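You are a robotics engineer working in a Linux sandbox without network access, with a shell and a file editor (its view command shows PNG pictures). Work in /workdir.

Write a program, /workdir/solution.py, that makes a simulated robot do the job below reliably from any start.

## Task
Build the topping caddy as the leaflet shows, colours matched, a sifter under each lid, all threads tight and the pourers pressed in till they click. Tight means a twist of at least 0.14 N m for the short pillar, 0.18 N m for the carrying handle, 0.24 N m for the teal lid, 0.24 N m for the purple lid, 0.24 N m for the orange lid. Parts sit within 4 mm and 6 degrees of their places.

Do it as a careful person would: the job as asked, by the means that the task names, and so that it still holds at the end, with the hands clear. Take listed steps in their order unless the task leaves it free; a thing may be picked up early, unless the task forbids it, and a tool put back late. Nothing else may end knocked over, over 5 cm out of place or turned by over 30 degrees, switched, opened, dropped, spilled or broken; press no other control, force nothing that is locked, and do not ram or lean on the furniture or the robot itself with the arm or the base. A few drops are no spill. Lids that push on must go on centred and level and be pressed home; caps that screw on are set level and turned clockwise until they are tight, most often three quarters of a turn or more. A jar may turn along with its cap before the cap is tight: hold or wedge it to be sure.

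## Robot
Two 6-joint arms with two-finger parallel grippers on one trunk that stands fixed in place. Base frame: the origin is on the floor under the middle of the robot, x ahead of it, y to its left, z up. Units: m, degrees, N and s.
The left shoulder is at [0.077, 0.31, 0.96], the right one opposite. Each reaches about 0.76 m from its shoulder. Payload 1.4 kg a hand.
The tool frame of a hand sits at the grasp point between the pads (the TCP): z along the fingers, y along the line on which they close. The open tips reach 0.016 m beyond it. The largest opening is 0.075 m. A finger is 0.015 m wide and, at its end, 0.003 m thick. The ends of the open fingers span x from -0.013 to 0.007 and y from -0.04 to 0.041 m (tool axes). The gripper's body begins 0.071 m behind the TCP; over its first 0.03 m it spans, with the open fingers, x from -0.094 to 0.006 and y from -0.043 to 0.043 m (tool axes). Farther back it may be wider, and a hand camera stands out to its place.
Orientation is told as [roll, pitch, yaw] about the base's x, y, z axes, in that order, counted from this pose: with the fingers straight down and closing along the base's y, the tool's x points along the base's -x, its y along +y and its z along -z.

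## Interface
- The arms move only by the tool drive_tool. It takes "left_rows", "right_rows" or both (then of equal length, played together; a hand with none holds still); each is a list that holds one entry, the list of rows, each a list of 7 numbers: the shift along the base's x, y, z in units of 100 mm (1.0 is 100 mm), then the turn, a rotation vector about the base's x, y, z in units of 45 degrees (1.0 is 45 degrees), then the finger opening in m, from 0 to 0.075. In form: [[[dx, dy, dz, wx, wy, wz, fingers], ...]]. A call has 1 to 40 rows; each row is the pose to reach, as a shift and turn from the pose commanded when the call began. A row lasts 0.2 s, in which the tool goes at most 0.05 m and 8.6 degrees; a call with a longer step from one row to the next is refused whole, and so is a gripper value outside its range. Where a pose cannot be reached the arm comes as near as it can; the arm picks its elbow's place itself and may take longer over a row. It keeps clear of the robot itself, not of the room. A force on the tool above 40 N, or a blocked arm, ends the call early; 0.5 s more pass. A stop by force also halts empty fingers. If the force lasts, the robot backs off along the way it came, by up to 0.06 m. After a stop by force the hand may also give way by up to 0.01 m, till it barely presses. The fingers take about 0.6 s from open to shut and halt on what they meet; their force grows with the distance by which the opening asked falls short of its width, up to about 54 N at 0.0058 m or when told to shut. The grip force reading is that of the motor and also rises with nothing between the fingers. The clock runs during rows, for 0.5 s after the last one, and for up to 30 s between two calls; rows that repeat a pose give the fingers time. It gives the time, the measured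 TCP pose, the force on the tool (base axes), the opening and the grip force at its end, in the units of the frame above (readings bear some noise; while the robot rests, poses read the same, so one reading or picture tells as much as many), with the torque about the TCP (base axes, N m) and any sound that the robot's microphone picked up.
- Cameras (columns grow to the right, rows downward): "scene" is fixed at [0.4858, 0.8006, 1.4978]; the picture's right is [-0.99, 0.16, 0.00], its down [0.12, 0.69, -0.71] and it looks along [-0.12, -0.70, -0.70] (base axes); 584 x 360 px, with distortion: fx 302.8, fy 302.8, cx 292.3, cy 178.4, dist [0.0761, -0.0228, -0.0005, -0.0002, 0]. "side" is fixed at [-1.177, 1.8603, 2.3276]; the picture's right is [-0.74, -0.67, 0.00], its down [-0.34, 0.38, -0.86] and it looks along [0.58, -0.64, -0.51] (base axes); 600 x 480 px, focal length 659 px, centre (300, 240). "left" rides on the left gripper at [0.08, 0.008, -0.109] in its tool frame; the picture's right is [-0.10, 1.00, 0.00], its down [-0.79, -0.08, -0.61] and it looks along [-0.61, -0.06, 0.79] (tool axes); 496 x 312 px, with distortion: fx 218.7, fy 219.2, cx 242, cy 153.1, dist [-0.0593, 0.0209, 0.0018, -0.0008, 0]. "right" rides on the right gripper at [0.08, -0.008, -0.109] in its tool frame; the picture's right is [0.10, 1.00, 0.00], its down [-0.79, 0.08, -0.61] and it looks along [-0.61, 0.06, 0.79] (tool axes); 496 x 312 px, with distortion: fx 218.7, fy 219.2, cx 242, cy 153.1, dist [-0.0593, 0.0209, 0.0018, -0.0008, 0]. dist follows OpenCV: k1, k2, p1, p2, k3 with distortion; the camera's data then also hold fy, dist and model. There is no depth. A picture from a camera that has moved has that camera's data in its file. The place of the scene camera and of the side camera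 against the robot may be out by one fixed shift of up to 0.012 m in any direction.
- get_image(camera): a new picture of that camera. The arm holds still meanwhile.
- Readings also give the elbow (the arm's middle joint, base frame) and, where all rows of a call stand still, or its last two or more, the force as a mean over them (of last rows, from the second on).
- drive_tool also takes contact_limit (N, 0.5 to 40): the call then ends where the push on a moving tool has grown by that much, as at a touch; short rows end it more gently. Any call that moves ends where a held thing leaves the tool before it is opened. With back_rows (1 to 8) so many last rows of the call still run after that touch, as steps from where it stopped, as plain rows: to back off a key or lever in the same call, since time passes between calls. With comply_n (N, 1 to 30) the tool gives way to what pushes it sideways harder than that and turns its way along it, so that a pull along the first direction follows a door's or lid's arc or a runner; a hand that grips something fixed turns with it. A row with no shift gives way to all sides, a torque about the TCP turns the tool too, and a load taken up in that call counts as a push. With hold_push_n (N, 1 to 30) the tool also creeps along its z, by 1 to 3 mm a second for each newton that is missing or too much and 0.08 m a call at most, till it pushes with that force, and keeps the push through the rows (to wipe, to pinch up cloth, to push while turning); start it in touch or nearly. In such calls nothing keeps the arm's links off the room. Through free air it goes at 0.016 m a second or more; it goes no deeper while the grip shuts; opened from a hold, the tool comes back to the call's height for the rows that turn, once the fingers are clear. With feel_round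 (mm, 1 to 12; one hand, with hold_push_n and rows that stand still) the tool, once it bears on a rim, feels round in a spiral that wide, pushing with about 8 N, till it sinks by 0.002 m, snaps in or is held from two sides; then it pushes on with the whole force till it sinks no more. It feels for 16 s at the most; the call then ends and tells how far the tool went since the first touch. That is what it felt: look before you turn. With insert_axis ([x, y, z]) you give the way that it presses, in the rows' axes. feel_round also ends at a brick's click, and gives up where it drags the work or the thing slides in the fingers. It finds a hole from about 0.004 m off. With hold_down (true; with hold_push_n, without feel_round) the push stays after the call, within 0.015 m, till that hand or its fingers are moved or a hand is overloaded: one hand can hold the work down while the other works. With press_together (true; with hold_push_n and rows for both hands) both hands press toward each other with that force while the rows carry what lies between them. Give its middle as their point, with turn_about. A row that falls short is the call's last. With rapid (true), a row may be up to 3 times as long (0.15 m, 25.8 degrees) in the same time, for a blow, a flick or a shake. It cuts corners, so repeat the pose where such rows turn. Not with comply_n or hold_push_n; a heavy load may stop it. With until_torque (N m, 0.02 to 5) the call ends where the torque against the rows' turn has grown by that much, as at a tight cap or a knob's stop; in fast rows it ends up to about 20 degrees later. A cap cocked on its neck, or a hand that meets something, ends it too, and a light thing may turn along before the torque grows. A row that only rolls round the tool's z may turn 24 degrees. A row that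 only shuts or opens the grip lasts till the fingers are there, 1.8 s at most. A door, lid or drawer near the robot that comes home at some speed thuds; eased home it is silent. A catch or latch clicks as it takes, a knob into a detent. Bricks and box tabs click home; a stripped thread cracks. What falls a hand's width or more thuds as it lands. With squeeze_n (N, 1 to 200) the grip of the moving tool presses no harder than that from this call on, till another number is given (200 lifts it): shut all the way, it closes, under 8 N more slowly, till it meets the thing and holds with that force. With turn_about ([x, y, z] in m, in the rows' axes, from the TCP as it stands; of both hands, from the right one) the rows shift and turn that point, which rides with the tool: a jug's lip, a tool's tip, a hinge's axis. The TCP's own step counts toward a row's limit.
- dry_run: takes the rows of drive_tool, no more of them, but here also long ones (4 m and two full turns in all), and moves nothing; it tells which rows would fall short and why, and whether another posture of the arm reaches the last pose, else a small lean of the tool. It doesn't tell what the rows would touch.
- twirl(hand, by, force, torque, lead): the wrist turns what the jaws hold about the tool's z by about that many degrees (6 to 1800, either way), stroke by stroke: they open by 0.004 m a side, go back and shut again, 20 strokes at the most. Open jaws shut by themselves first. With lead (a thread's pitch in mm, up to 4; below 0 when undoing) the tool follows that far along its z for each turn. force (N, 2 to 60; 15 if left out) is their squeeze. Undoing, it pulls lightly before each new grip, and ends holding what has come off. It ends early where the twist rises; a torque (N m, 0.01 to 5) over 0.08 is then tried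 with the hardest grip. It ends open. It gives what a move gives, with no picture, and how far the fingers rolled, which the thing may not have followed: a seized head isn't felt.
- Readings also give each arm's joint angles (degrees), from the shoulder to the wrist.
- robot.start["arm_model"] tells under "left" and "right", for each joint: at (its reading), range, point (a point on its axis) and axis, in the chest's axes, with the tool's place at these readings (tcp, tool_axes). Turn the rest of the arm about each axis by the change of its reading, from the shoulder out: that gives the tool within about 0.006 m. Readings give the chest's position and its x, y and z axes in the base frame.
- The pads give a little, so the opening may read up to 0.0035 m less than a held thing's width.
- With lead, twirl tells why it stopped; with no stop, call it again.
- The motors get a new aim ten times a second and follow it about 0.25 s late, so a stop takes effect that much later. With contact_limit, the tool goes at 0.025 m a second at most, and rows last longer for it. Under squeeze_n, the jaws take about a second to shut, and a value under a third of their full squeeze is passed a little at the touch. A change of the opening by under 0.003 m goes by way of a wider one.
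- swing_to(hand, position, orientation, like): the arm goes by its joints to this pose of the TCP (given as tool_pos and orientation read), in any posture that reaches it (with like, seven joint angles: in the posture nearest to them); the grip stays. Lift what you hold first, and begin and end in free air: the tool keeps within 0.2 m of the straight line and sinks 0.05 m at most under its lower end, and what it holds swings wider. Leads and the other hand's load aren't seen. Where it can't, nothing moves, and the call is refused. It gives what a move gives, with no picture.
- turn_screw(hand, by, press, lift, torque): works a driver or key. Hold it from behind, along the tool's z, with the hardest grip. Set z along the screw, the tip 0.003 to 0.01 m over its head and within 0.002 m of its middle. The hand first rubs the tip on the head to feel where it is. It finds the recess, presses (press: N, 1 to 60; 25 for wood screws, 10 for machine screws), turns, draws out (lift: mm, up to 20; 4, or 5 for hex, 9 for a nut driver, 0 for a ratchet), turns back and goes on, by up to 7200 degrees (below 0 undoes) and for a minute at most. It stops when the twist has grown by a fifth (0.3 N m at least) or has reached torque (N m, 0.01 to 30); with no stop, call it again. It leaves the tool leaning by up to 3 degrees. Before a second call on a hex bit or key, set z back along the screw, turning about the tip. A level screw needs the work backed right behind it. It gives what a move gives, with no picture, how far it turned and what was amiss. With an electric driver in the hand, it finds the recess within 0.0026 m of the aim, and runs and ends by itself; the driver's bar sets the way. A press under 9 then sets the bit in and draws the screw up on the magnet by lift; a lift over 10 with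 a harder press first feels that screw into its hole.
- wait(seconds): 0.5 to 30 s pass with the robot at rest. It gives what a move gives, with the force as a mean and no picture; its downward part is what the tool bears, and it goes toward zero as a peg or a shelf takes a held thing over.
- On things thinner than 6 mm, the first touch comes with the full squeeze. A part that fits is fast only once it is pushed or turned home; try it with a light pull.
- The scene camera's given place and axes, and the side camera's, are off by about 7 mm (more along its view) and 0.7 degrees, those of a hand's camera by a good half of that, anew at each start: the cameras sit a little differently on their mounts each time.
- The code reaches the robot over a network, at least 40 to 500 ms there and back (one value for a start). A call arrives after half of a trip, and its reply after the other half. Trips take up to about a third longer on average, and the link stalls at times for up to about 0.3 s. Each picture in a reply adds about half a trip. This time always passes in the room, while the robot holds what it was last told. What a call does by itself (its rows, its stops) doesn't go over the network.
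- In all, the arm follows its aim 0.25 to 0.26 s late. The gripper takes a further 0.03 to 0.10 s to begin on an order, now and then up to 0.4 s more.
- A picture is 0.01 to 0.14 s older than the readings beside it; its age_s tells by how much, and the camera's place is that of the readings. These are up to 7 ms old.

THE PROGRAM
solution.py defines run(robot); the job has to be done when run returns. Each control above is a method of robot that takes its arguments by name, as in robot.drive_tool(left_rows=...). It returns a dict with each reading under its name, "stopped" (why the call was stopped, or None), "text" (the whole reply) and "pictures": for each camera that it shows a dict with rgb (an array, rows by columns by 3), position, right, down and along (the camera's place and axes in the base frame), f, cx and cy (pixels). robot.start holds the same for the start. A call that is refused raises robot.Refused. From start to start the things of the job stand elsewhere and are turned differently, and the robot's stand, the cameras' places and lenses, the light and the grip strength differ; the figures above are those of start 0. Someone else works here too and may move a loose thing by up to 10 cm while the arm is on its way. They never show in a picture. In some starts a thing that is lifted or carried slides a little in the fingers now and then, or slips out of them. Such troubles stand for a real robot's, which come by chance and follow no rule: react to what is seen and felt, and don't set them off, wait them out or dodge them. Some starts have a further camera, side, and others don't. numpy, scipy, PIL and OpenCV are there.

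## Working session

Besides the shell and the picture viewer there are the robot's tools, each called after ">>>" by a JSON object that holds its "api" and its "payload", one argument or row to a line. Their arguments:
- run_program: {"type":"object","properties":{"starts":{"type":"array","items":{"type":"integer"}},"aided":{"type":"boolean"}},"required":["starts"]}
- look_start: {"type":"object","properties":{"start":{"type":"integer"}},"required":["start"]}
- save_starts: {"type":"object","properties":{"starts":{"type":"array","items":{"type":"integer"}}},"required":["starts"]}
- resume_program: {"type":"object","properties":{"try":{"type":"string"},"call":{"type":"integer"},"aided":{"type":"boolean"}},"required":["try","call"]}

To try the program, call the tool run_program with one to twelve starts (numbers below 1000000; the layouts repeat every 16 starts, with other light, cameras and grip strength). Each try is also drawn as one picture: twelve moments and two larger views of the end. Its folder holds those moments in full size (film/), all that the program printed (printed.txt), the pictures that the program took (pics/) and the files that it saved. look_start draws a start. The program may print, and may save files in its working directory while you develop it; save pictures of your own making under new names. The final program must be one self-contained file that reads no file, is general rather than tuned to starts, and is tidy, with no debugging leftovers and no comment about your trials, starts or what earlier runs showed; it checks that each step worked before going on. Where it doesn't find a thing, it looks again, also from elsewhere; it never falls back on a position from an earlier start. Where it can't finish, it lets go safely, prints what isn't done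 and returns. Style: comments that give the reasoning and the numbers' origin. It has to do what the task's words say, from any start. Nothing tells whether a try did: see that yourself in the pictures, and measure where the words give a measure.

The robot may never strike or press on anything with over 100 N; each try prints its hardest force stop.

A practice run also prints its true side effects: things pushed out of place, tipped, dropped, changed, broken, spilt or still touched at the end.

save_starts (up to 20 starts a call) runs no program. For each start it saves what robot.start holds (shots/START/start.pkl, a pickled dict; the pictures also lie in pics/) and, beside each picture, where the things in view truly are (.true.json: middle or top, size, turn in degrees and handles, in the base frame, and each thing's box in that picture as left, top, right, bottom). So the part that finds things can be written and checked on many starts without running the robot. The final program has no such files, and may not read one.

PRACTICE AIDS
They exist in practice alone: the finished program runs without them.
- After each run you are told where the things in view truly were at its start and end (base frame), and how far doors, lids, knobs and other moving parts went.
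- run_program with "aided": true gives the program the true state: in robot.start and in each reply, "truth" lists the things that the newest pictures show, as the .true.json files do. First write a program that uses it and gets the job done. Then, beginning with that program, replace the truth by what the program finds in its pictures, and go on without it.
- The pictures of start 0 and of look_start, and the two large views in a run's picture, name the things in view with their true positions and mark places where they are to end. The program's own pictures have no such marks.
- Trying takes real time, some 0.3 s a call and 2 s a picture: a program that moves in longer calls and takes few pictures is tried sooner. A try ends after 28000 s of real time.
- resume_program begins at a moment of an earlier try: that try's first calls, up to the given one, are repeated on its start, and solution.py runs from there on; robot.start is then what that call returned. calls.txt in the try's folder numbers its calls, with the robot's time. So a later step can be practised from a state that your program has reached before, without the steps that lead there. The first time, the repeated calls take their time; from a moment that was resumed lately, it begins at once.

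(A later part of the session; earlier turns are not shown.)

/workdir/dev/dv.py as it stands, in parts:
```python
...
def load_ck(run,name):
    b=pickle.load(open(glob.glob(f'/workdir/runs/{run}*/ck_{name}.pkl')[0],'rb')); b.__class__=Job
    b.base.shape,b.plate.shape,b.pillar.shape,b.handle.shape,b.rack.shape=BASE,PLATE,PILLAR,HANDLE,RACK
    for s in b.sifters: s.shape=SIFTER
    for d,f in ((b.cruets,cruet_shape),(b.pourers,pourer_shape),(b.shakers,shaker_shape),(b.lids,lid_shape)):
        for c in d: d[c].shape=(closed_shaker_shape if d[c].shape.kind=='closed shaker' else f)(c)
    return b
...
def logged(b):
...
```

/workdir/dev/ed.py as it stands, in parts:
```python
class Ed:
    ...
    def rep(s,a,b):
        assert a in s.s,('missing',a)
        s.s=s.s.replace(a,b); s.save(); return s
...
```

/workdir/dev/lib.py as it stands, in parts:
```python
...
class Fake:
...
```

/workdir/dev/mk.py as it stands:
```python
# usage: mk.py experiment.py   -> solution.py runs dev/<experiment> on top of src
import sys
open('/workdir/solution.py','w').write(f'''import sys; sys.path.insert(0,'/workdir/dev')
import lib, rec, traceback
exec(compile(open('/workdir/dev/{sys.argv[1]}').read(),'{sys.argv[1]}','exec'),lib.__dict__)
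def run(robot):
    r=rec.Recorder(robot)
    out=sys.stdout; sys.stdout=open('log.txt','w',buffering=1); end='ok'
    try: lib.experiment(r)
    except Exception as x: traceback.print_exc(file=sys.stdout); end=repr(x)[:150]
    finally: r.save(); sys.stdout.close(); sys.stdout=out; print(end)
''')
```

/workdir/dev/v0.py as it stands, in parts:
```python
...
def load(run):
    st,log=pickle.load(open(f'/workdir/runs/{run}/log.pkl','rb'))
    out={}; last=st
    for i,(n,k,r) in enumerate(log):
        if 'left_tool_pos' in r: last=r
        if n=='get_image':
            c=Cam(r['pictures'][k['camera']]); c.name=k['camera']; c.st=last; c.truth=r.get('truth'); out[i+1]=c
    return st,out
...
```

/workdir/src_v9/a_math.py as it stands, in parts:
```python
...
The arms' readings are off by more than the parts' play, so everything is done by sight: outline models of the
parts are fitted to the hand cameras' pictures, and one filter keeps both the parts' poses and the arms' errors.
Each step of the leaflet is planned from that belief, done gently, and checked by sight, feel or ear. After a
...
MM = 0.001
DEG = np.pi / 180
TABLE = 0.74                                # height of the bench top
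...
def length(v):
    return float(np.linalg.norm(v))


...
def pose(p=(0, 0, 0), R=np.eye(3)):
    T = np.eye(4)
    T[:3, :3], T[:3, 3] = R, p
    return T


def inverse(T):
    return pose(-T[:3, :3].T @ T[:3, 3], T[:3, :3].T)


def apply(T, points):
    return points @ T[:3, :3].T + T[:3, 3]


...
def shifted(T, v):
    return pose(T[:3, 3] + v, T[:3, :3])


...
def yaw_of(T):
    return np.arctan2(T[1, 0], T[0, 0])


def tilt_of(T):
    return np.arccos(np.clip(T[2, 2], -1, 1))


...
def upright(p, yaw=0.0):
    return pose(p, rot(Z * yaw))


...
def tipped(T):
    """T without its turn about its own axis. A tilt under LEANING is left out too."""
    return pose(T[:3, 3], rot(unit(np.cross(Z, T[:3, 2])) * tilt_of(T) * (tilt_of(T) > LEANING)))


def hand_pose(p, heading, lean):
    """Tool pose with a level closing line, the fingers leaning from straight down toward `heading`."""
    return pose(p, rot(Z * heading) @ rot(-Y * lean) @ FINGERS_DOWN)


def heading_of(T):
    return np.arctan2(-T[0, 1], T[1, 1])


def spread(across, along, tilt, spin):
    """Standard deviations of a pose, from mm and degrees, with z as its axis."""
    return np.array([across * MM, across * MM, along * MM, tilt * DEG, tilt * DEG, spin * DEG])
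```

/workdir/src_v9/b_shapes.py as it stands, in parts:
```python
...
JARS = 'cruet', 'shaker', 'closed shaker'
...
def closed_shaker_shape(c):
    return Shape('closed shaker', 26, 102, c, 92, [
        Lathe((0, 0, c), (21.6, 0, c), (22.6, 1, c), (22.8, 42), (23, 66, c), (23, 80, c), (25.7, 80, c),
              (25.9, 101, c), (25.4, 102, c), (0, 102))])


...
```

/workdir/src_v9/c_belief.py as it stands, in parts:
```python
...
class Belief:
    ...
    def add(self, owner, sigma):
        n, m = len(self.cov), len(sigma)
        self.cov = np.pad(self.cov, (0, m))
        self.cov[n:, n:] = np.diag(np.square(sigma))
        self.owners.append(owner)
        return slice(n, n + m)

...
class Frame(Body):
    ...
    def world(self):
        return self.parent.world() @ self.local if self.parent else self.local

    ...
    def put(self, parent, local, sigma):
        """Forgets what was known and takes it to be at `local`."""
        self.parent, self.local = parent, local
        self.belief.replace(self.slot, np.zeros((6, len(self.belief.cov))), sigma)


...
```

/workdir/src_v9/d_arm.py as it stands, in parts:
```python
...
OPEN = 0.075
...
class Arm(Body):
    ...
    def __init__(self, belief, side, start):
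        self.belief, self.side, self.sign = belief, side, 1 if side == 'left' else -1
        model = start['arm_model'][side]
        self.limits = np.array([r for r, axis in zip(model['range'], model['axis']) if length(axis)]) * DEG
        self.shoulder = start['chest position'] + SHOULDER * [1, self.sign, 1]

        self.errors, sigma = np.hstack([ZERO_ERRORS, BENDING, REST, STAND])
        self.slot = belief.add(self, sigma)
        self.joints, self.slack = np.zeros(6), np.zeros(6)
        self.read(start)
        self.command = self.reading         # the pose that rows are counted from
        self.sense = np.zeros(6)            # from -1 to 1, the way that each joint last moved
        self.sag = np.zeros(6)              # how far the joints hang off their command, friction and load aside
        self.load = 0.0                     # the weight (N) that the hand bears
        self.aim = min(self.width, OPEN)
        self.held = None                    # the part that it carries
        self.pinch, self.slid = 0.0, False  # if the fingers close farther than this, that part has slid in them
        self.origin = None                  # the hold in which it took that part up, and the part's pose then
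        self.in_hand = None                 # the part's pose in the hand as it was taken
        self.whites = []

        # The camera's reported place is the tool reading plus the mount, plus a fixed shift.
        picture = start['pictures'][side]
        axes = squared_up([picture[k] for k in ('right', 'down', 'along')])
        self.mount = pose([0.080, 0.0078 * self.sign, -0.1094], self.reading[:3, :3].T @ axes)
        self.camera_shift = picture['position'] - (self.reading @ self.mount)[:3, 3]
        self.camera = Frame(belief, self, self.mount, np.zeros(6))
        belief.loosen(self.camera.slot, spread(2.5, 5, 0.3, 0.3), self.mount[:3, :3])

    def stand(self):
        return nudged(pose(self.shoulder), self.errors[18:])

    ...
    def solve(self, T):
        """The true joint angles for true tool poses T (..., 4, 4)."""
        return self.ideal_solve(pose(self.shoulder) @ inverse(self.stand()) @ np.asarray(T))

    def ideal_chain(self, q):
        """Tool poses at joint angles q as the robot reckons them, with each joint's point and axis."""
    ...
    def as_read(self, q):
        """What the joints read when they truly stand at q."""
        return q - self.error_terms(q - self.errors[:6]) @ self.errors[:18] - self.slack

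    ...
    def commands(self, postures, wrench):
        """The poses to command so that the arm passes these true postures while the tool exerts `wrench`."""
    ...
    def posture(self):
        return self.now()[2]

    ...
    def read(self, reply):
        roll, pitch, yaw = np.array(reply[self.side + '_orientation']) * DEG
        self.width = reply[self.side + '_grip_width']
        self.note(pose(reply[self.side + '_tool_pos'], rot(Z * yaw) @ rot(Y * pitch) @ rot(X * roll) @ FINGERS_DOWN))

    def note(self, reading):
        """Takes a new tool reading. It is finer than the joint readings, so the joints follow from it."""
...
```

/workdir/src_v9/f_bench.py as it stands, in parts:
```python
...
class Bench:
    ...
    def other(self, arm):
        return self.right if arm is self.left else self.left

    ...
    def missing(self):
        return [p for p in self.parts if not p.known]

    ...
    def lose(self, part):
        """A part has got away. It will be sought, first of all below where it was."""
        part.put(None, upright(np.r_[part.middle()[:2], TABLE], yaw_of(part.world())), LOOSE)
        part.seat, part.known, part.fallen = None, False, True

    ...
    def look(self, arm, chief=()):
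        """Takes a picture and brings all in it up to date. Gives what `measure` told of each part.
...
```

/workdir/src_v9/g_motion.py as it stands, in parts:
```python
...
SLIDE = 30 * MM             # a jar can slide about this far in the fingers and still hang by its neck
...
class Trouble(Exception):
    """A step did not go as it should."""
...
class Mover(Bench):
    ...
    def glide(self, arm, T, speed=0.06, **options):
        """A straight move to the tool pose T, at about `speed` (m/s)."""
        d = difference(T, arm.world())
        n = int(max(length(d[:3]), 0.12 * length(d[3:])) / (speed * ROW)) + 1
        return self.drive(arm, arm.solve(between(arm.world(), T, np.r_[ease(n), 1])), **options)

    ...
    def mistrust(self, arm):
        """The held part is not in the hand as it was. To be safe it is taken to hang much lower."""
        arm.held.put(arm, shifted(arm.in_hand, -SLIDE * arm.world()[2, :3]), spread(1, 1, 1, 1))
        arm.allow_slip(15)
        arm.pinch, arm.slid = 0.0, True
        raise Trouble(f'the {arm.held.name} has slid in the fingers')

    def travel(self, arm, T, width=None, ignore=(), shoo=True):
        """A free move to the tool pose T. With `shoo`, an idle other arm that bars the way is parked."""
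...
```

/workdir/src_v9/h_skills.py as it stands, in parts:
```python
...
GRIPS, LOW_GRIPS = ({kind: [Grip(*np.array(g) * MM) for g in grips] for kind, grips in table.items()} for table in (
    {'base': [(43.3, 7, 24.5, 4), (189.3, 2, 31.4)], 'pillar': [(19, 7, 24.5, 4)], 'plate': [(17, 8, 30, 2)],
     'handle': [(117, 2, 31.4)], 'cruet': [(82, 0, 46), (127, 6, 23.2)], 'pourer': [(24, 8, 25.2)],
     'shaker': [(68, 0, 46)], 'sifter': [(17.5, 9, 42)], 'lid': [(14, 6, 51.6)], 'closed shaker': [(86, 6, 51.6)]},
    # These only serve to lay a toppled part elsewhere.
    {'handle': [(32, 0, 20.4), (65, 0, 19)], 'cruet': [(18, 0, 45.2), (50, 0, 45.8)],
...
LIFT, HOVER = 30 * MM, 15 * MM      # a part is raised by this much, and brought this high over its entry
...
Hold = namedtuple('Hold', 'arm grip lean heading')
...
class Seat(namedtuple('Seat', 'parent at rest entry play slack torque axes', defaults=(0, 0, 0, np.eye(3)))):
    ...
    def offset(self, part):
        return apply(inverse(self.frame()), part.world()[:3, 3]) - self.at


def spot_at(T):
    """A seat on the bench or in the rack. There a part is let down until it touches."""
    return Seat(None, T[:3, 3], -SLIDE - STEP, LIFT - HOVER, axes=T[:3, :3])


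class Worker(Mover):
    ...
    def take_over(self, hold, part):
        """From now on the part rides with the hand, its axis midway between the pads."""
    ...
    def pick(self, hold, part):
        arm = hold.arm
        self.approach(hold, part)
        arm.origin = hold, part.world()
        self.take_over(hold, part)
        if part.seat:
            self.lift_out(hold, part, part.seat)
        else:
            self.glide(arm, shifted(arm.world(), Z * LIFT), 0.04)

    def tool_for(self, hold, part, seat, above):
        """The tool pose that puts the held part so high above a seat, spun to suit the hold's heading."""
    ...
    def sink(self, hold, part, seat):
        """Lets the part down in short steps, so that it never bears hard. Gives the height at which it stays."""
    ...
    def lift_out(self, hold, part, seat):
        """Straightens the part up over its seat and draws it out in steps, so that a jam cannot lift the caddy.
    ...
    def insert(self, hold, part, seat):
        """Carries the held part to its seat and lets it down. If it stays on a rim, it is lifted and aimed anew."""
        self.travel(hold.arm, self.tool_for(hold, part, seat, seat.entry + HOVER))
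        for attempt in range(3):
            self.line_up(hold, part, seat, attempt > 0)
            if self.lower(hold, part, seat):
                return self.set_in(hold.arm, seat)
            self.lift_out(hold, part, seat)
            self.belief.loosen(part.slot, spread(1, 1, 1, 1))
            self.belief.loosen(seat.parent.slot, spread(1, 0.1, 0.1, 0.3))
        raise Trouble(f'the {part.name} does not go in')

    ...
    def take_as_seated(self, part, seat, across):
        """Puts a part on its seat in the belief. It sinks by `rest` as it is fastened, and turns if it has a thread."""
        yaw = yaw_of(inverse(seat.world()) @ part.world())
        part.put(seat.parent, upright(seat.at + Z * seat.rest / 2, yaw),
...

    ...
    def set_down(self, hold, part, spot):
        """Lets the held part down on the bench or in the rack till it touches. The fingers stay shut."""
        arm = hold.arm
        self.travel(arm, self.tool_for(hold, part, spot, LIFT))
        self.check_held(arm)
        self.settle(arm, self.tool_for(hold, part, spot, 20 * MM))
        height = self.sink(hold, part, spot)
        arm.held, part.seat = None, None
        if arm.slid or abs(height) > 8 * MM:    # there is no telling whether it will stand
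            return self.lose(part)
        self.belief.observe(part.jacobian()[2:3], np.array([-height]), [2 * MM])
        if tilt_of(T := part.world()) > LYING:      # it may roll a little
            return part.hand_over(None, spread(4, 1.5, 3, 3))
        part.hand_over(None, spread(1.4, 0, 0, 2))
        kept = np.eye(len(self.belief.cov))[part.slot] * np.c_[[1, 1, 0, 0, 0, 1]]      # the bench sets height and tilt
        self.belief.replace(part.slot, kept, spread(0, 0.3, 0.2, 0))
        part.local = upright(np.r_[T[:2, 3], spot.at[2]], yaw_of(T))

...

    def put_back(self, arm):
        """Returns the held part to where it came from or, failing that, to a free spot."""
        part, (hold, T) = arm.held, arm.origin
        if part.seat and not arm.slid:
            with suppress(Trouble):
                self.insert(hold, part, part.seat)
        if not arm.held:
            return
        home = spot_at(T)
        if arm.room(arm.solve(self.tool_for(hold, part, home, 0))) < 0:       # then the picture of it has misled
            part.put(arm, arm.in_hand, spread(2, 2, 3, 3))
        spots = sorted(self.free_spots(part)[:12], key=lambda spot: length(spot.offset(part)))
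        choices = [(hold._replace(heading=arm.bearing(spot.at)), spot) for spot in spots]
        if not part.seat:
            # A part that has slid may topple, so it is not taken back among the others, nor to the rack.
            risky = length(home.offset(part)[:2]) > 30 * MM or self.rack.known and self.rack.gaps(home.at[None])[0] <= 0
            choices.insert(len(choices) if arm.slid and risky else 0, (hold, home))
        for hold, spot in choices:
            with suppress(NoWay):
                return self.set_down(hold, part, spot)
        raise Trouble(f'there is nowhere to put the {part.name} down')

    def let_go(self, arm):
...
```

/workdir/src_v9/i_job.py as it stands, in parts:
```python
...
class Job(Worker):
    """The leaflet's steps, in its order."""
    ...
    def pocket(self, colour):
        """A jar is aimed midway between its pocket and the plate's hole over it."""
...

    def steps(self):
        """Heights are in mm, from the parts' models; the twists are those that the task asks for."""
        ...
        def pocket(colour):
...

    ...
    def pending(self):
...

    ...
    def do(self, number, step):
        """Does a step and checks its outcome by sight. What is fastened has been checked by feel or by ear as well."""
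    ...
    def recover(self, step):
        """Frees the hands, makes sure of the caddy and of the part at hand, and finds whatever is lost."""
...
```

```bash
cd /workdir; tail -22 runs/049_start127/calls.txt; ls runs/049_start127/pics | tail -8; ls runs/049_start127/film; sed -n 270,335p src/h_skills.py; sed -n 110,210p src/d_arm.py
```

```text
642 1386.2 s drive_tool
643 1392.4 s drive_tool
644 1394.0 s drive_tool
645 1399.5 s drive_tool
646 1400.7 s drive_tool
647 1402.2 s drive_tool
648 1404.0 s drive_tool
649 1404.2 s get_image
650 1409.8 s drive_tool
651 1415.4 s drive_tool
652 1415.6 s get_image
653 1417.4 s drive_tool
654 1419.1 s drive_tool
655 1420.3 s drive_tool
656 1421.4 s drive_tool
657 1423.1 s drive_tool
658 1424.2 s drive_tool
659 1425.7 s drive_tool
660 1427.3 s drive_tool
661 1428.8 s drive_tool
662 1430.3 s drive_tool
663 1432.5 s drive_tool
668_right.json
668_right.png
676_right.json
676_right.png
707_right.json
707_right.png
710_left.json
710_left.png
00_0s.png
01_43s.png
02_89s.png
03_157s.png
04_233s.png
05_340s.png
06_474s.png
07_669s.png
08_866s.png
09_1069s.png
10_1253s.png
11_1433s.png
            self.lift_out(hold, part, part.seat)
        else:
            self.glide(arm, shifted(arm.world(), Z * LIFT), 0.04)

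    def tool_for(self, hold, part, seat, above):
        """The tool pose that puts the held part so high above a seat, spun to suit the hold's heading."""
        place = seat.world(above)
        T = place @ inverse(part.local)
        turn = wrap(hold.heading - heading_of(inverse(tipped(place)) @ T))
        if part in (self.base, self.plate):     # these have to face the way that is asked
            turn -= wrap(turn, part.shape.symmetry)
        return turned(T, place[:3, 3], place[:3, 2] * turn)

    def guide(self, hold, part, seat, above):
        """Moves the held part to that height above a seat, slowly, as it may touch."""
        self.glide(hold.arm, self.tool_for(hold, part, seat, above), 0.025, wrench=np.zeros(6))
        return seat.offset(part)[2]

    def doubt(self, part, seat):
        """How unsure it is where the part's foot is over its seat: the largest spread, and its heading."""
        spreads, ways = np.linalg.eigh(self.covariance(part, seat.parent)[:2, :2])
        return np.sqrt(spreads[1]), np.arctan2(ways[1, 1], ways[0, 1])

    def line_up(self, hold, part, seat, least_views):
        """Lines the held part up over its seat. A camera tells little along its line of sight, so if need be
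        the other hand's camera goes to look across the way that is least sure."""
        arm, watcher, point = hold.arm, self.other(hold.arm), seat.world(seat.entry + 5 * MM)[:3, 3]
        self.seen.clear()
        self.check_held(arm)
        for views in range(3):
            doubt, way = self.doubt(part, seat)
            self.note('doubt', doubt, way)  # DEV
            if self.shows(part) and self.shows(self.base) and views >= least_views and doubt < seat.play * 0.6:
                break
            if views and not self.shows(part):
                arm.allow_slip(15)
            self.glance(watcher, point, 0.18, way + np.pi / 2 - watcher.bearing(point), 30 * DEG,
                        ignore=[part, seat.parent], radius=min(part.shape.radius, 25 * MM))
            if self.shows(part) and self.doubt(part, seat)[0] > 0.9 * doubt:    # another look from there would not help
                break
        self.park(watcher)      # the robot would not let the holding wrist sink close by it
        if not self.shows(part):
            self.mistrust(arm)
        if not self.shows(self.base):
            raise Trouble('the caddy is not where it was')
        T = self.tool_for(hold, part, seat, seat.entry + 4 * MM)
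        self.glide(arm, T, 0.03)
        self.settle(arm, T, min(seat.play * 0.7, 1.2 * MM))

    def sink(self, hold, part, seat):
        """Lets the part down in short steps, so that it never bears hard. Gives the height at which it stays."""
        height, bottom = seat.offset(part)[2], seat.rest - 3 * MM
        while True:
            before, height = height, self.guide(hold, part, seat, max(height - STEP, bottom))
            if before - STEP < bottom or before - height < STEP / 3:
                self.note('lowered', hold.arm, part, seat, height)  # DEV
                return height

    def stir(self, arm, T, way):
        """Pushes lightly that way while the hand spirals 3 mm out from T and back, to get a part past a rim."""
        t = np.linspace(0, 1, 38)[1:, None]
        spiral = 3 * MM * np.minimum(t / 0.8, (1 - t) / 0.2) * (X * np.cos(8 * np.pi * t) + Y * np.sin(8 * np.pi * t))
        self.drive(arm, arm.solve([shifted(T, v) for v in spiral]), wrench=np.r_[way * TOUCH, 0, 0, 0])

    def lower(self, hold, part, seat):
        """Lets the part down to its seat. If it stays on a rim it is stirred there, then lifted a little and tried

    def room(self, q):
        """How far true joint angles q, and their readings, are from a limit or a straight elbow."""
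        low = np.maximum(self.limits[:, 0], np.r_[-np.inf, -np.inf, STRAIGHT, -np.inf, 10 * DEG, -np.inf])
        pair = np.stack([q, self.as_read(q)])
        return np.minimum(pair - low, self.limits[:, 1] - pair).min((0, -1))

    def error_terms(self, q):
        """True minus read joint angles are this matrix times the joints' errors."""
        T, points, axes = self.ideal_chain(q)
        # Rough masses (kg) at the elbow, the wrist and the palm; the filter learns the scale.
        palm = T[..., :3, 3] + T[..., :3, :3] @ [-0.044, 0, -0.12]
        weight = sum((np.cross(at[..., None, :] - points, -9.8 * kg * Z) * axes).sum(-1) * (np.arange(6) < carriers)
                     for kg, at, carriers in ((1.2, points[..., 2, :], 2), (1.0, points[..., 3, :], 3), (1.0, palm, 6)))
        one = np.ones_like(q)
        return np.concatenate([one, weight, one], -1)[..., None, :] * np.tile(np.eye(6), 3)

    def as_read(self, q):
        """What the joints read when they truly stand at q."""
        return q - self.error_terms(q - self.errors[:6]) @ self.errors[:18] - self.slack

    def springs(self, q):
        """How far the joints at postures q give way per unit of force and torque about the TCP."""
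        T, points, axes = self.chain(q)[0], *self.ideal_chain(q)[1:]
        return np.concatenate([np.cross(axes, T[..., None, :3, 3] - points), axes], -1) / GEAR[:, None]

    def commands(self, postures, wrench):
        """The poses to command so that the arm passes these true postures while the tool exerts `wrench`."""
        senses = []
        for step in np.diff(postures, axis=0, prepend=self.posture()[None]):
            self.sense = np.clip(self.sense + step / TURNOVER, -1, 1)
            senses.append(self.sense)
        lead = (self.springs(postures) @ (wrench + np.r_[Z * self.load, 0, 0, 0])[..., None])[..., 0]
        return self.ideal_chain(self.as_read(postures) + self.slack + self.sag + (FRICTION + SLACK) * senses + lead)[0]

    def strain(self):
        """How far the joints are held back from their command by something other than friction and load."""
        return (self.ideal_solve(self.command) - self.joints - self.sag - FRICTION * self.sense
                - self.springs(self.posture())[:, 2] * self.load)

    def correct(self, step):
        self.errors = self.errors + step
        self.state = None

    def now(self):
        if self.state is None:
            terms = self.error_terms(self.joints)
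            q = self.joints + terms @ self.errors[:18] + self.slack
            T = self.chain(q)[0]
            self.state = T, np.hstack([self.forward(q)[1] @ terms, lever(T[:3, 3] - self.shoulder)]), q
        return self.state

    def world(self):
        return self.now()[0]

    def posture(self):
        return self.now()[2]

    def jacobian(self):
        J = np.zeros((6, len(self.belief.cov)))
        J[:, self.slot] = self.now()[1]
        return J

    def bearing(self, point):
        return np.arctan2(point[1] - self.shoulder[1], point[0] - self.shoulder[0])

    def allow_slip(self, scale):
        """A held part may slide along the pads, mostly downward, and swing between them."""
        swing = lever(self.held.local[:3, 3] - Z * 6 * MM) @ np.r_[0, 0, 0, Y]
        modes = np.array([np.r_[self.world()[2, :3], 0, 0, 0] * MM, swing * 0.8 * DEG, *np.eye(6)[[0, 2]] * 0.2 * MM])
        self.belief.cov[self.held.slot, self.held.slot] += scale ** 2 * modes.T @ modes

    def read(self, reply):
        roll, pitch, yaw = np.array(reply[self.side + '_orientation']) * DEG
        self.width = reply[self.side + '_grip_width']
        self.note(pose(reply[self.side + '_tool_pos'], rot(Z * yaw) @ rot(Y * pitch) @ rot(X * roll) @ FINGERS_DOWN))

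    def note(self, reading):
        """Takes a new tool reading. It is finer than the joint readings, so the joints follow from it."""
        q = self.ideal_solve(reading)
        self.slack = np.clip(self.slack - (q - self.joints), -SLACK, SLACK)
        keep = np.exp(-np.abs(q - self.joints).max() / REST_RANGE)
        if keep < 0.995:
            rest = slice(self.slot.start + 12, self.slot.start + 18)
            self.errors[12:18] *= keep
            self.belief.replace(rest, keep * np.eye(len(self.belief.cov))[rest], np.sqrt(1 - keep ** 2) * REST[1])
        self.reading, self.joints, self.state = reading, q, None

    def note_way(self, commands):
        """The side from which each joint came to its end decides where its slack lies."""
        way = self.ideal_solve(np.array(commands))
        for q in way - way[-1]:
            self.slack = np.where(np.abs(q) > 1 * DEG, np.sign(q) * SLACK, self.slack)
        self.state = None

    def note_picture(self, picture):
        axes = squared_up([picture[k] for k in ('right', 'down', 'along')])
        self.note(pose(picture['position'] - self.camera_shift, axes) @ inverse(self.mount))
```

```bash
cd /workdir; cat dev/mock.py; cat dev/x8.py; cat dev/x6.py; ls runs/048_start113/*.pkl | tr '\n' ' '
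```

```text
# logic test without the simulator: an ideal robot and eyes that always agree
from virt import *
import random,traceback
class Refused(Exception): pass
class Mock(Job):
    calls=0; turnt=0; pfail=0
    def call(self,control,**k):
        self.calls+=1; side=[s for s in('left','right') if s+'_rows' in k][0]; arm=getattr(self,side); rows=np.array(k[side+'_rows'][0])
        assert len(rows)<=40 and 0<=rows[:,6].min() and rows[:,6].max()<=.075
        d=np.diff(rows[:,:6],axis=0,prepend=np.zeros((1,6))); assert np.linalg.norm(d[:,:3],axis=1).max()<.5 and np.linalg.norm(d[:,3:],axis=1).max()*45<8.6
        stop=None
        if 'until_torque' in k:
            self.turnt+=1
            if self.turnt%3==0: stop='torque'; rows=rows[:2]
        T=nudged(arm.command,rows[-1,:6]*np.repeat([.1,45*DEG],3)); q=arm.ideal_solve(T)
        if (q<arm.limits[:,0]).any() or (q>arm.limits[:,1]).any(): print('LIMIT',side,(q/DEG).round())
        arm.note(T); arm.width=max(rows[-1,6],getattr(arm,'on',0) if rows[-1,6]==0 else 0)
        self.snaps+=1
        return {'stopped':stop,'text':'',side+'_ft_torque':[0,0,.6]}
    def grasp(self,hold,part):
        hold.arm.on=hold.grip.width
        if random.random()<self.pfail/(2 if part.shape.kind=='shaker' else 10): hold.arm.on=0
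        super().grasp(hold,part)
    def tighten_aloft(self,whole,shaker):
        self.other(whole.arm).on=.045*(random.random()>self.pfail*3); super().tighten_aloft(whole,shaker)
    def look(self,arm,chief=()):
        self.calls+=1; self.belief.cov*=.5; self.belief.cov+=1e-12*np.eye(len(self.belief.cov))
        for p in self.missing(): p.known=True; p.sightings=2
        v=random.random()>self.pfail
        for p in self.parts: p.misses=0 if v else p.misses+1
        if v: self.seen.update(self.parts)
        return {p:v for p in self.parts}
    def sink(self,hold,part,seat):
        if not seat.parent: seat=seat._replace(rest=3*MM)
        elif random.random()<self.pfail*3: seat=seat._replace(rest=seat.entry+3*MM)
        return super().sink(hold,part,seat)
    def drive(self,arm,postures,widths=None,wrench=None,**o):
        load,arm.load=arm.load,0
        try: return super().drive(arm,postures,widths,None if wrench is None else np.zeros(6),**o)
        finally: arm.load=load*bool(arm.held)
    def check_grips(self):
        super().check_grips()
        for a in self.arms:
            if a.held and random.random()<self.pfail/15: a.on=a.width=0 if random.random()<.5 else a.width-.005
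        super().check_grips()
    def lower(self,*a): return super().lower(*a) and random.random()>self.pfail*3
    def route(self,arm,goal,ignore,margin):
        w=super().route(arm,goal,ignore,margin)
        if not w and margin<MARGIN: print('NOWAY',arm.side,self.clearance(arm,np.array([arm.posture(),goal])),arm.world()[:3,3],[f.name for f in traceback.extract_stack()[-7:-1]])
        return w
    def note(self,what,*a):
        if what=='done' and a[0].seat: print(len(self.finished),a[0].part.name,self.calls,end='; ',flush=True)
        if what=='score' and a[1]<.45: print('<%.2f>'%a[1],end='')
        if what=='round': print('R%.0f,%.2f,%.2f,%.2f'%(a[2],a[3][0],a[3].min(),a[3][-1]),end=' ')
        if what=='plan' and a[0] is self.base: print('BASE%d'%(a[1].grip.height/MM),end=' ')
for n in map(int,sys.argv[2:]):
    random.seed(n); b=setup(n); b.__class__=Mock; b.pfail=float(sys.argv[1]); b.robot.Refused=Refused; b.belief.cov*=0.01
    t=time.time()
    try: whole(None,b)
    except Exception: traceback.print_exc()
    print('%.0fs'%(time.time()-t))
# practice only: recovery of a base that has an edge on a lid
def experiment(r):
    b=restore(r,'045_start103','trouble140')
    n,step=b.pending()[0]
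    b.recover(step); print('recovered',b.base.known,tilt_of(b.base.world())/DEG,err(b,b.base))
    while n not in b.finished: b.do(*b.pending()[0]); print('done',tr(b,step.part),tr(b,b.base))
# practice only: lets heavy parts fall on their way, to exercise the recovery
def experiment(r):
    b=Job(r); logged(b); rng=np.random.default_rng(int(r.start['left_tool_pos'][0]*1e4)+int(r.start['right_tool_pos'][1]*-1e4)); dropped=set(); drive=Job.drive
    PROB={'pillar':.3,'plate':.2,'handle':.3,'cruet':.3,'shaker':.35,'closed shaker':.35,'base':.1}
    def sab(s,arm,postures,widths=None,wrench=None,**o):
        p=arm.held
        if p and sys._getframe(1).f_code.co_name=='travel' and (p,p.shape.kind) not in dropped:
            dropped.add((p,p.shape.kind))
            if rng.random()<PROB.get(p.shape.kind,0):
                k=int(rng.integers(1,len(postures)-1)); postures=(list(postures)+[postures[-1]]*3)[:k+3]; postures+=[postures[-1]]*5
                widths=np.zeros(len(postures)); widths[k:k+3]=min(arm.width+.012,OPEN); at=arm.chain(postures[k])[0][:3,3]
                try: return drive(s,arm,postures,widths,wrench,**o)
                finally: print('[%d] DROP'%len(r.log),p.name,p.shape.kind,'from',at,'->',tr(b,p))
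        return drive(s,arm,postures,widths,wrench,**o)
    Job.drive=sab; globals()['TRIES']=3
    while b.pending():
        try: b.build()
        except Trouble as x:
            lost=[p for p in b.parts if not p.known] or [b.pending()[0][1].part]
            print('[%d] FATAL'%len(r.log),x,[(p.name,tr(b,p)) for p in lost])
            if any(p in(b.base,b.pillar,b.plate) for p in lost): break
            with suppress(Trouble): b.free_hands()
            for p in lost:
                gone=[p]+[q for jars,tops in((b.cruets,b.pourers),(b.shakers,b.lids),(b.shakers,dict(zip(('purple','orange','teal'),b.sifters)))) for c in jars if jars[c] is p for q in [tops[c]]]
                b.finished|={n for n,s in b.pending() if s.part in gone}
                if not p.known and p in b.parts: b.parts.remove(p)
    b.free_hands()
runs/048_start113/ck_done1.pkl runs/048_start113/ck_done10.pkl runs/048_start113/ck_done11.pkl runs/048_start113/ck_done12.pkl runs/048_start113/ck_done13.pkl runs/048_start113/ck_done14.pkl runs/048_start113/ck_done15.pkl runs/048_start113/ck_done17.pkl runs/048_start113/ck_done18.pkl runs/048_start113/ck_done2.pkl runs/048_start113/ck_done20.pkl runs/048_start113/ck_done21.pkl runs/048_start113/ck_done23.pkl runs/048_start113/ck_done24.pkl runs/048_start113/ck_done3.pkl runs/048_start113/ck_done4.pkl runs/048_start113/ck_done5.pkl runs/048_start113/ck_done6.pkl runs/048_start113/ck_done7.pkl runs/048_start113/ck_done8.pkl runs/048_start113/ck_done9.pkl runs/048_start113/ck_green_cruet_in.pkl runs/048_start113/ck_green_pourer_in.pkl runs/048_start113/ck_handle_in.pkl runs/048_start113/ck_orange_lid_in.pkl runs/048_start113/ck_orange_shaker_in.pkl runs/048_start113/ck_pillar_in.pkl runs/048_start113/ck_plate_in.pkl runs/048_start113/ck_purple_lid_in.pkl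 runs/048_start113/ck_purple_shaker_in.pkl runs/048_start113/ck_red_cruet_in.pkl runs/048_start113/ck_red_pourer_in.pkl runs/048_start113/ck_sifter_1_in.pkl runs/048_start113/ck_sifter_2_in.pkl runs/048_start113/ck_sifter_3_in.pkl runs/048_start113/ck_survey.pkl runs/048_start113/ck_teal_lid_in.pkl runs/048_start113/ck_teal_shaker_in.pkl runs/048_start113/ck_yellow_cruet_in.pkl runs/048_start113/ck_yellow_pourer_in.pkl runs/048_start113/log.pkl 
```

View /workdir/runs/049_start127/film.png

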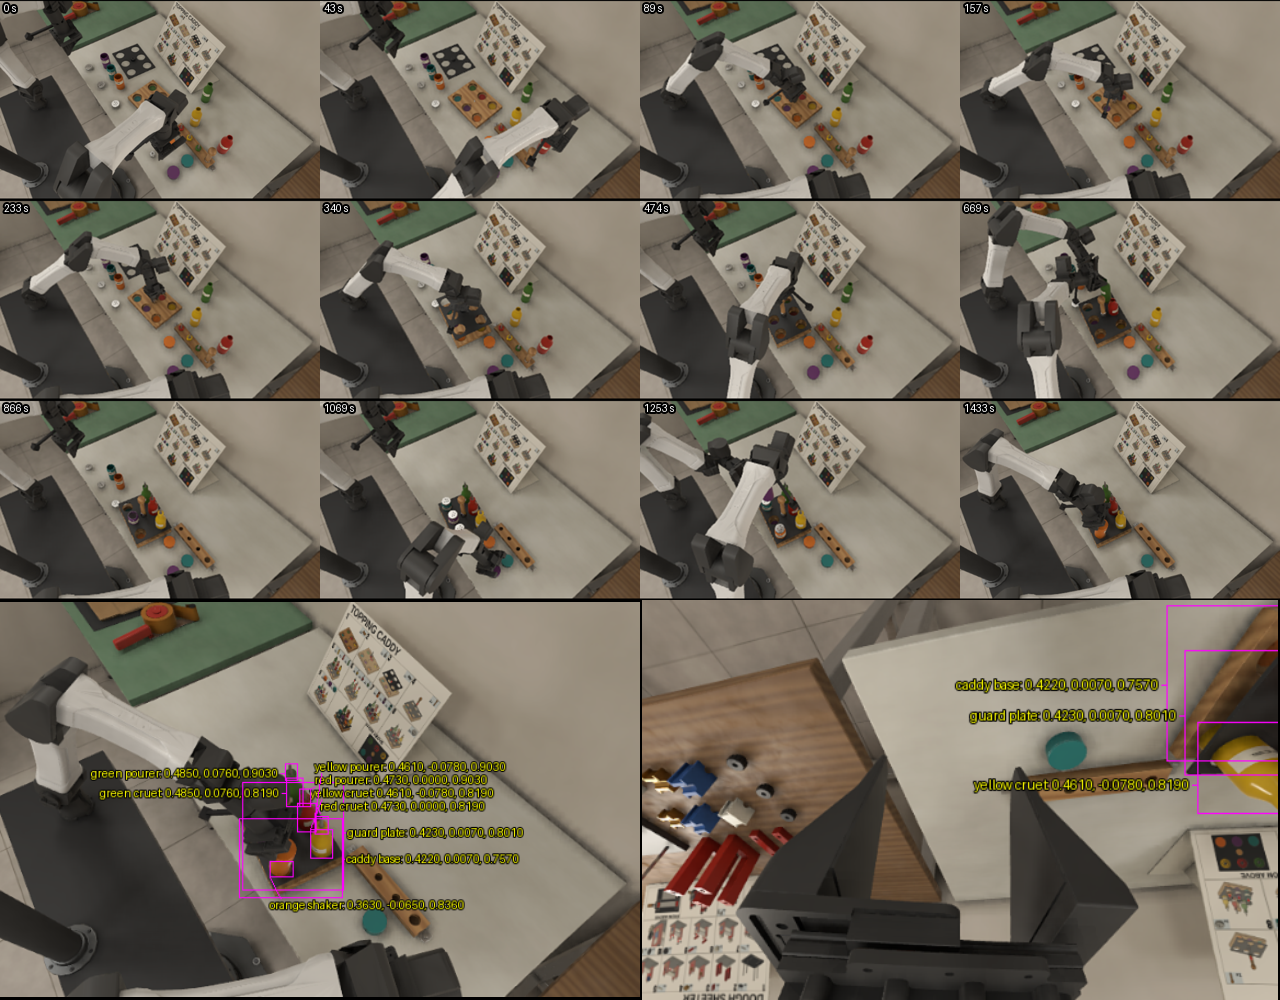

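```bash
cd /workdir/dev; cat > t127.py <<'E'
# fakes a slide at several heights over the seat and asks put_back for a way (ideal robot)
import sys; sys.argv=sys.argv[:1]+['0']
exec(open('mock.py').read())
import copy
for run,ck in (('048_start113','orange_shaker_in'),('048_start113','red_cruet_in'),('048_start113','purple_lid_in'),('048_start113','sifter_2_in'),('048_start113','red_pourer_in'),('048_start113','handle_in'),('048_start113','plate_in'),('048_start113','pillar_in')):
  out=[]
  for h in (0,8,15,30,46,58):
    b=load_ck(run,ck); b.__class__=Mock; b.robot=type('R',(),{'Refused':Refused,'log':[]})(); hold=b.extra[0]; arm=hold.arm; part=b.cur['p']; seat=part.seat
    if h*MM>seat.entry+HOVER+MM: continue
    arm.on=arm.width; origin=arm.origin; b.take_over(hold,part); b.glide(arm,b.tool_for(hold,part,seat,h*MM)); arm.over=seat
    if part.shape.kind!='closed shaker': part.seat=None
    with suppress(Trouble): b.mistrust(arm)
    import io,contextlib
    with contextlib.redirect_stdout(io.StringIO()):
        try: b.put_back(arm); res='ok '+str((part.world()[:2,3]*1e3).round())
        except Trouble as t: res=str(t)[:18]
    out.append((h,res))
  print(ck,out,flush=True)
E
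time python3 t127.py 2>&1 | tail -20
```

```text
orange_shaker_in [(0, 'ok [ 350. -180.]'), (8, 'ok [ 350. -180.]'), (15, 'ok [ 350. -180.]'), (30, 'ok [ 349. -180.]'), (46, 'there is nowhere t'), (58, 'ok [ 349. -180.]')]
red_cruet_in [(0, 'ok [570. -59.]'), (8, 'ok [570. -60.]'), (15, 'there is nowhere t'), (30, 'there is nowhere t'), (46, 'there is nowhere t'), (58, 'there is nowhere t')]
purple_lid_in [(0, 'there is nowhere t'), (8, 'ok [ 350. -180.]'), (15, 'there is nowhere t'), (30, 'ok [ 350. -180.]')]
sifter_2_in [(0, 'ok [ 350. -180.]'), (8, 'ok [ 350. -180.]'), (15, 'ok [ 350. -180.]')]
red_pourer_in [(0, 'ok [529. -60.]'), (8, 'ok [530. -60.]'), (15, 'there is nowhere t'), (30, 'there is nowhere t')]
handle_in [(0, 'ok [570. -60.]'), (8, 'ok [569. -60.]'), (15, 'ok [570. -61.]')]
plate_in [(0, 'ok [593. 344.]'), (8, 'ok [592. 344.]'), (15, 'ok [592. 344.]'), (30, 'ok [592. 344.]'), (46, 'ok [592. 344.]')]
pillar_in [(0, 'ok [470. -80.]'), (8, 'ok [470. -80.]'), (15, 'ok [470. -80.]')]
real	5m17.269s
user	5m16.688s
sys	0m1.302s
```

```bash
cd /workdir/dev; cat > e1.py <<'E'
from ed import Ed
Ed('d_arm.py').rep('''        self.in_hand = None ''','''        self.over = None                    # the seat that it last took that part from or brought it to
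        self.in_hand = None ''')
h=Ed('h_skills.py')
h.rep('''        arm.origin = hold, part.world()
''','''        arm.origin, arm.over = (hold, part.world()), part.seat
''').rep('''        self.travel(hold.arm, self.tool_for(hold, part, seat, seat.entry + HOVER))
        for attempt''','''        hold.arm.over = seat
        self.travel(hold.arm, self.tool_for(hold, part, seat, seat.entry + HOVER))
        for attempt''').rep('''    def put_back(self, arm):
''','''    def present_hold(self, arm):
        return arm.origin[0]._replace(arm=arm, heading=heading_of(inverse(tipped(arm.held.world())) @ arm.world()))

    def let_down(self, arm, floor):
        """Lets the held part straight down till it touches. Gives how far above `floor` its foot stays."""
        T = arm.held.world()
        return self.sink(self.present_hold(arm), arm.held, spot_at(shifted(T, Z * (floor - T[2, 3]))))

    def give_up(self, arm):
        """The held part is to be left where it is. There is no telling whether it will stand."""
        part, arm.held = arm.held, None
        self.lose(part)

    def clear_seat(self, arm):
        """A part that has slid right over its seat may reach into it, and cannot be taken away sideways.
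        A jar's foot may have caught in the plate, so it is let down into its pocket. Anything else is lifted."""
        part, seat = arm.held, arm.over
        if not seat or length(seat.offset(part)[:2]) > 15 * MM or seat.offset(part)[2] > seat.entry + HOVER / 2:
            return
        if part.shape.kind in JARS and self.let_down(arm, seat.world()[2, 3]) + SLIDE < seat.entry - 5 * MM:
            return self.give_up(arm)
        self.lift_out(self.present_hold(arm), part, seat)

    def put_back(self, arm):
''').rep('''        if part.seat and not arm.slid:
            with suppress(Trouble):
                self.insert(hold, part, part.seat)
        if not arm.held:
''','''        with suppress(Trouble):
            if part.seat and not arm.slid:
                self.insert(hold, part, part.seat)
        with suppress(Trouble):
            if arm.held and arm.slid:
                self.clear_seat(arm)
        if not arm.held:
''').rep('''        raise Trouble(f'there is nowhere to put the {part.name} down')
''','''        with suppress(NoWay):       # there is no way to any spot
            self.let_down(arm, TABLE)
        self.give_up(arm)
''').rep('''        arm.held, part.seat = None, None
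        if arm.slid or abs(height) > 8 * MM:    # there is no telling whether it will stand
            return self.lose(part)
''','''        if arm.slid or abs(height) > 8 * MM:
            return self.give_up(arm)
        arm.held, part.seat = None, None
''')
E
PYTHONPATH=. python3 e1.py; diff -r ../src ../src_v9; grep -n "def tipped" -A8 ../src/a_math.py; grep -n "def heading_of" -A8 ../src/a_math.py;  grep -n "def hand_pose" -A8 ../src/a_math.py; time timeout 100 python3 t127.py 2>&1 | tail -20
```

```text
diff -r ../src/d_arm.py ../src_v9/d_arm.py
44d43
<         self.over = None                    # the seat that it last took that part from or brought it to
diff -r ../src/h_skills.py ../src_v9/h_skills.py
267c267
<         arm.origin, arm.over = (hold, part.world()), part.seat
---
>         arm.origin = hold, part.world()
374d373
<         hold.arm.over = seat
513,514d511
<         if arm.slid or abs(height) > 8 * MM:
<             return self.give_up(arm)
515a513,514
>         if arm.slid or abs(height) > 8 * MM:    # there is no telling whether it will stand
>             return self.lose(part)
566,588d564
<     def present_hold(self, arm):
<         return arm.origin[0]._replace(arm=arm, heading=heading_of(inverse(tipped(arm.held.world())) @ arm.world()))
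< 
<     def let_down(self, arm, floor):
<         """Lets the held part straight down till it touches. Gives how far above `floor` its foot stays."""
<         T = arm.held.world()
<         return self.sink(self.present_hold(arm), arm.held, spot_at(shifted(T, Z * (floor - T[2, 3]))))
< 
<     def give_up(self, arm):
<         """The held part is to be left where it is. There is no telling whether it will stand."""
<         part, arm.held = arm.held, None
<         self.lose(part)
< 
<     def clear_seat(self, arm):
<         """A part that has slid right over its seat may reach into it, and cannot be taken away sideways.
<         A jar's foot may have caught in the plate, so it is let down into its pocket. Anything else is lifted."""
<         part, seat = arm.held, arm.over
<         if not seat or length(seat.offset(part)[:2]) > 15 * MM or seat.offset(part)[2] > seat.entry + HOVER / 2:
<             return
<         if part.shape.kind in JARS and self.let_down(arm, seat.world()[2, 3]) + SLIDE < seat.entry - 5 * MM:
<             return self.give_up(arm)
<         self.lift_out(self.present_hold(arm), part, seat)
< 
592,593c568,569
<         with suppress(Trouble):
<             if part.seat and not arm.slid:
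---
>         if part.seat and not arm.slid:
>             with suppress(Trouble):
595,597d570
<         with suppress(Trouble):
<             if arm.held and arm.slid:
<                 self.clear_seat(arm)
612,614c585
<         with suppress(NoWay):       # there is no way to any spot
<             self.let_down(arm, TABLE)
<         self.give_up(arm)
---
>         raise Trouble(f'there is nowhere to put the {part.name} down')
126:def tipped(T):
127-    """T without its turn about its own axis. A tilt under LEANING is left out too."""
128-    return pose(T[:3, 3], rot(unit(np.cross(Z, T[:3, 2])) * tilt_of(T) * (tilt_of(T) > LEANING)))
129-
130-
131-def hand_pose(p, heading, lean):
132-    """Tool pose with a level closing line, the fingers leaning from straight down toward `heading`."""
133-    return pose(p, rot(Z * heading) @ rot(-Y * lean) @ FINGERS_DOWN)
134-
136:def heading_of(T):
137-    return np.arctan2(-T[0, 1], T[1, 1])
138-
139-
140-def spread(across, along, tilt, spin):
141-    """Standard deviations of a pose, from mm and degrees, with z as its axis."""
142-    return np.array([across * MM, across * MM, along * MM, tilt * DEG, tilt * DEG, spin * DEG])
143-
131:def hand_pose(p, heading, lean):
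132-    """Tool pose with a level closing line, the fingers leaning from straight down toward `heading`."""
133-    return pose(p, rot(Z * heading) @ rot(-Y * lean) @ FINGERS_DOWN)
134-
135-
136-def heading_of(T):
137-    return np.arctan2(-T[0, 1], T[1, 1])
138-
139-
orange_shaker_in [(0, 'ok [350. -78.]'), (8, 'ok [351. -77.]'), (15, 'ok [351. -77.]'), (30, 'ok [349. -79.]'), (46, 'ok [349. -79.]'), (58, 'ok [351. -77.]')]
red_cruet_in [(0, 'ok [475. -36.]'), (8, 'ok [475. -36.]'), (15, 'ok [475. -36.]'), (30, 'ok [474. -36.]'), (46, 'ok [474. -35.]'), (58, 'ok [474. -35.]')]
purple_lid_in [(0, 'ok [ 349. -180.]'), (8, 'ok [ 350. -181.]'), (15, 'ok [ 349. -180.]'), (30, 'ok [ 349. -180.]')]
sifter_2_in [(0, 'ok [ 350. -180.]'), (8, 'ok [ 350. -180.]'), (15, 'ok [ 350. -180.]')]
red_pourer_in [(0, 'ok [530. -60.]'), (8, 'ok [530. -60.]'), (15, 'ok [529. -60.]'), (30, 'ok [530. -60.]')]
handle_in [(0, 'ok [569. -60.]'), (8, 'ok [569. -60.]'), (15, 'ok [569. -60.]')]
plate_in [(0, 'ok [592. 343.]'), (8, 'ok [592. 343.]'), (15, 'ok [592. 344.]'), (30, 'ok [592. 343.]'), (46, 'ok [592. 343.]')]
pillar_in [(0, 'ok [470. -80.]'), (8, 'ok [470. -80.]'), (15, 'ok [470. -80.]')]
real	0m14.491s
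user	0m13.742s
sys	0m0.829s
```

>>> {"api": "save_starts", "payload": {
  "starts": [127]
}}

```text
shots/127: start.pkl, pics/000_scene.true.json, pics/000_right.true.json, pics/000_left.true.json, pics/000_side.true.json
```

```bash
cd /workdir/dev; cat > x10.py <<'E'
# practice only: rebuilds the belief of try 049_start127 from its pictures, then goes on from the slide
def rebuild(reply):
    import json
    from PIL import Image
    d='/workdir/runs/049_start127/pics/'
    f=Fake(); f.start=pickle.load(open('/workdir/shots/127/start.pkl','rb')); b=Job(f)
    def see(name,width=None,chief=()):
        p=json.load(open(d+name+'.json')); p['rgb']=np.array(Image.open(d+name+'.png').convert('RGB'))
        for k in ('position','right','down','along'): p[k]=np.array(p[k])
        arm=getattr(b,name.split('_')[1]); f.next={'pictures':{arm.side:p}}
        if width: arm.width=width
        o=b.other(arm); o.note(o.ideal_chain(o.as_read(o.solve(hand_pose([0.29,0.40*o.sign,0.97],0.3*o.sign,10*DEG))))[0])
        return b.look(arm,chief)
    names=sorted(os.path.basename(n)[:-4] for n in glob.glob(d+'*.png'))
    for n in names:
        if 0<int(n[:3])<42: see(n)
    print('unknown',[p.name for p in b.missing()])
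    b.base.put(None,upright((0.422,0.007,TABLE),-99*DEG),spread(6,.3,.2,2))
    for number,step in list(enumerate(b.steps())):
        p=step.part
        if step.on_the_way and p is b.shakers['orange']: break
        b.finished.add(number)
        if step.seat and not step.on_the_way:
            p.local=upright(p.local[:3,3],yaw_of(b.base.world())); seat=step.seat(); b.take_as_seated(p,seat,1); p.known=True; p.sightings=3
            if step.finish: p.put(seat.parent,pose(seat.at),spread(.5,.5,.3,15)); p.fast=True
            if p is b.plate: p.local=pose(seat.at); p.fast=True
            if p.shape.kind=='lid':
                b.parts=[q for q in b.parts if q.parent is not seat.parent]; seat.parent.shape=closed_shaker_shape(p.shape.material)
    b.lids['orange'].fast=False
    for n in ('707_right','710_left'): print(n,{p.name:v for p,v in see(n,.0656).items()})
    for a in b.arms: a.read(reply); a.command=a.reading
    arm,part=b.left,b.shakers['orange']; T=arm.world(); lean=np.arccos(-T[2,2])
    hold=Hold(arm,GRIPS['closed shaker'][0],lean,heading_of(T)); origin=part.world()
    foot=apply(T,Z*hold.grip.depth)-Z*hold.grip.height
    print('lean',lean/DEG,'offset',(foot-part.seat.world()[:3,3])/MM,'width',arm.width)
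    part.put(None,pose(foot),spread(1,1,.5,5)); b.take_over(hold,part); arm.origin,arm.over,arm.aim=(hold,origin),part.seat,0.0
    arm.command=arm.commands(arm.posture()[None],np.zeros(6))[0]; b.right.aim=min(b.right.width,OPEN)
    with suppress(Trouble): b.mistrust(arm)
    return b
def experiment(r):
    b=rebuild(r.start); b.robot=r; logged(b)
    want=b.left.command; b.left.command=pickle.load(open('/workdir/dev/cmd.pkl','rb')) if os.path.exists('/workdir/dev/cmd.pkl') else want
    n,step=b.pending()[0]; print(n,step.part.name)
    for k in range(4):
        try:
            b.recover(step); print('recovered',tilt_of(step.part.world())/DEG,tr(b,step.part))
            while n not in b.finished: b.do(*b.pending()[0]); print('done',tr(b,step.part),tr(b,b.base))
            break
        except Trouble as t: print('TROUBLE',t)
E
python3 mk.py x10.py
```

```text
(no output)
```

>>> {"api": "resume_program", "payload": {
  "try": "049_start127",
  "call": 663,
  "aided": true
}}

```text
start 127: the program ran to its end; ended at 1593 s after 88 calls; force stops 0; side effects: none; picture: runs/051_start127/film.png
truly, at the start (base frame, m): caddy base middle [0.52, 0.058, 0.757], turned -84.0 degrees; guard plate middle [0.592, 0.387, 0.751], turned -95.0 degrees; green cruet middle [0.752, -0.077, 0.807], turned -111.0 degrees; red cruet middle [0.628, -0.32, 0.807], turned -118.0 degrees; yellow cruet middle [0.615, -0.148, 0.807], turned -113.0 degrees; teal shaker middle [0.432, 0.341, 0.784], turned -64.0 degrees; sifter insert middle [0.351, 0.169, 0.749], turned -102.0 degrees; purple shaker middle [0.443, 0.437, 0.784], turned -58.0 degrees; sifter insert middle [0.349, 0.325, 0.749], turned -82.0 degrees; orange shaker middle [0.432, 0.261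, 0.784], turned -56.0 degrees; sifter insert middle [0.35, 0.482, 0.749], turned -37.0 degrees; short pillar middle [0.356, -0.161, 0.768], turned -81.0 degrees; carrying handle middle [0.535, -0.32, 0.813], turned -90.0 degrees; green pourer middle [0.535, -0.26, 0.776], turned -90.0 degrees; red pourer middle [0.535, -0.14, 0.776], turned -90.0 degrees; yellow pourer middle [0.535, -0.2, 0.776], turned -90.0 degrees
truly, at the end (base frame, m): caddy base middle [0.422, 0.007, 0.757], turned -99.0 degrees; guard plate middle [0.423, 0.007, 0.801], turned -99.0 degrees; green cruet middle [0.485, 0.076, 0.819], turned -125.0 degrees; red cruet middle [0.473, 0.0, 0.819], turned 44.0 degrees; yellow cruet middle [0.461, -0.078, 0.819], turned -99.0 degrees; teal shaker middle [0.384, 0.093, 0.796], turned -56.0 degrees; sifter insert middle [0.371, 0.017, 0.841], turned 60.0 degrees; purple shaker middle [0.372, 0.016, 0.796], turned 99.0 degrees; sifter insert middle [0.361, -0.063, 0.841], turned 8.0 degrees; orange shaker middle [0.36, -0.063, 0.796], turned 101.0 degrees; sifter insert middle [0.385, 0.092, 0.841], turned -101.0 degrees; short pillar middle [0.422, 0.007, 0.793], turned -44.0 degrees; carrying handle middle [0.422, 0.007, 0.879], turned -35.0 degrees; green pourer middle [0.485, 0.076, 0.903], turned -54.0 degrees; red pourer middle [0.473, 0.0, 0.903], turned -81.0 degrees; yellow pourer middle [0.461, -0.078, 0.903], turned -73.0 degrees
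ok
```

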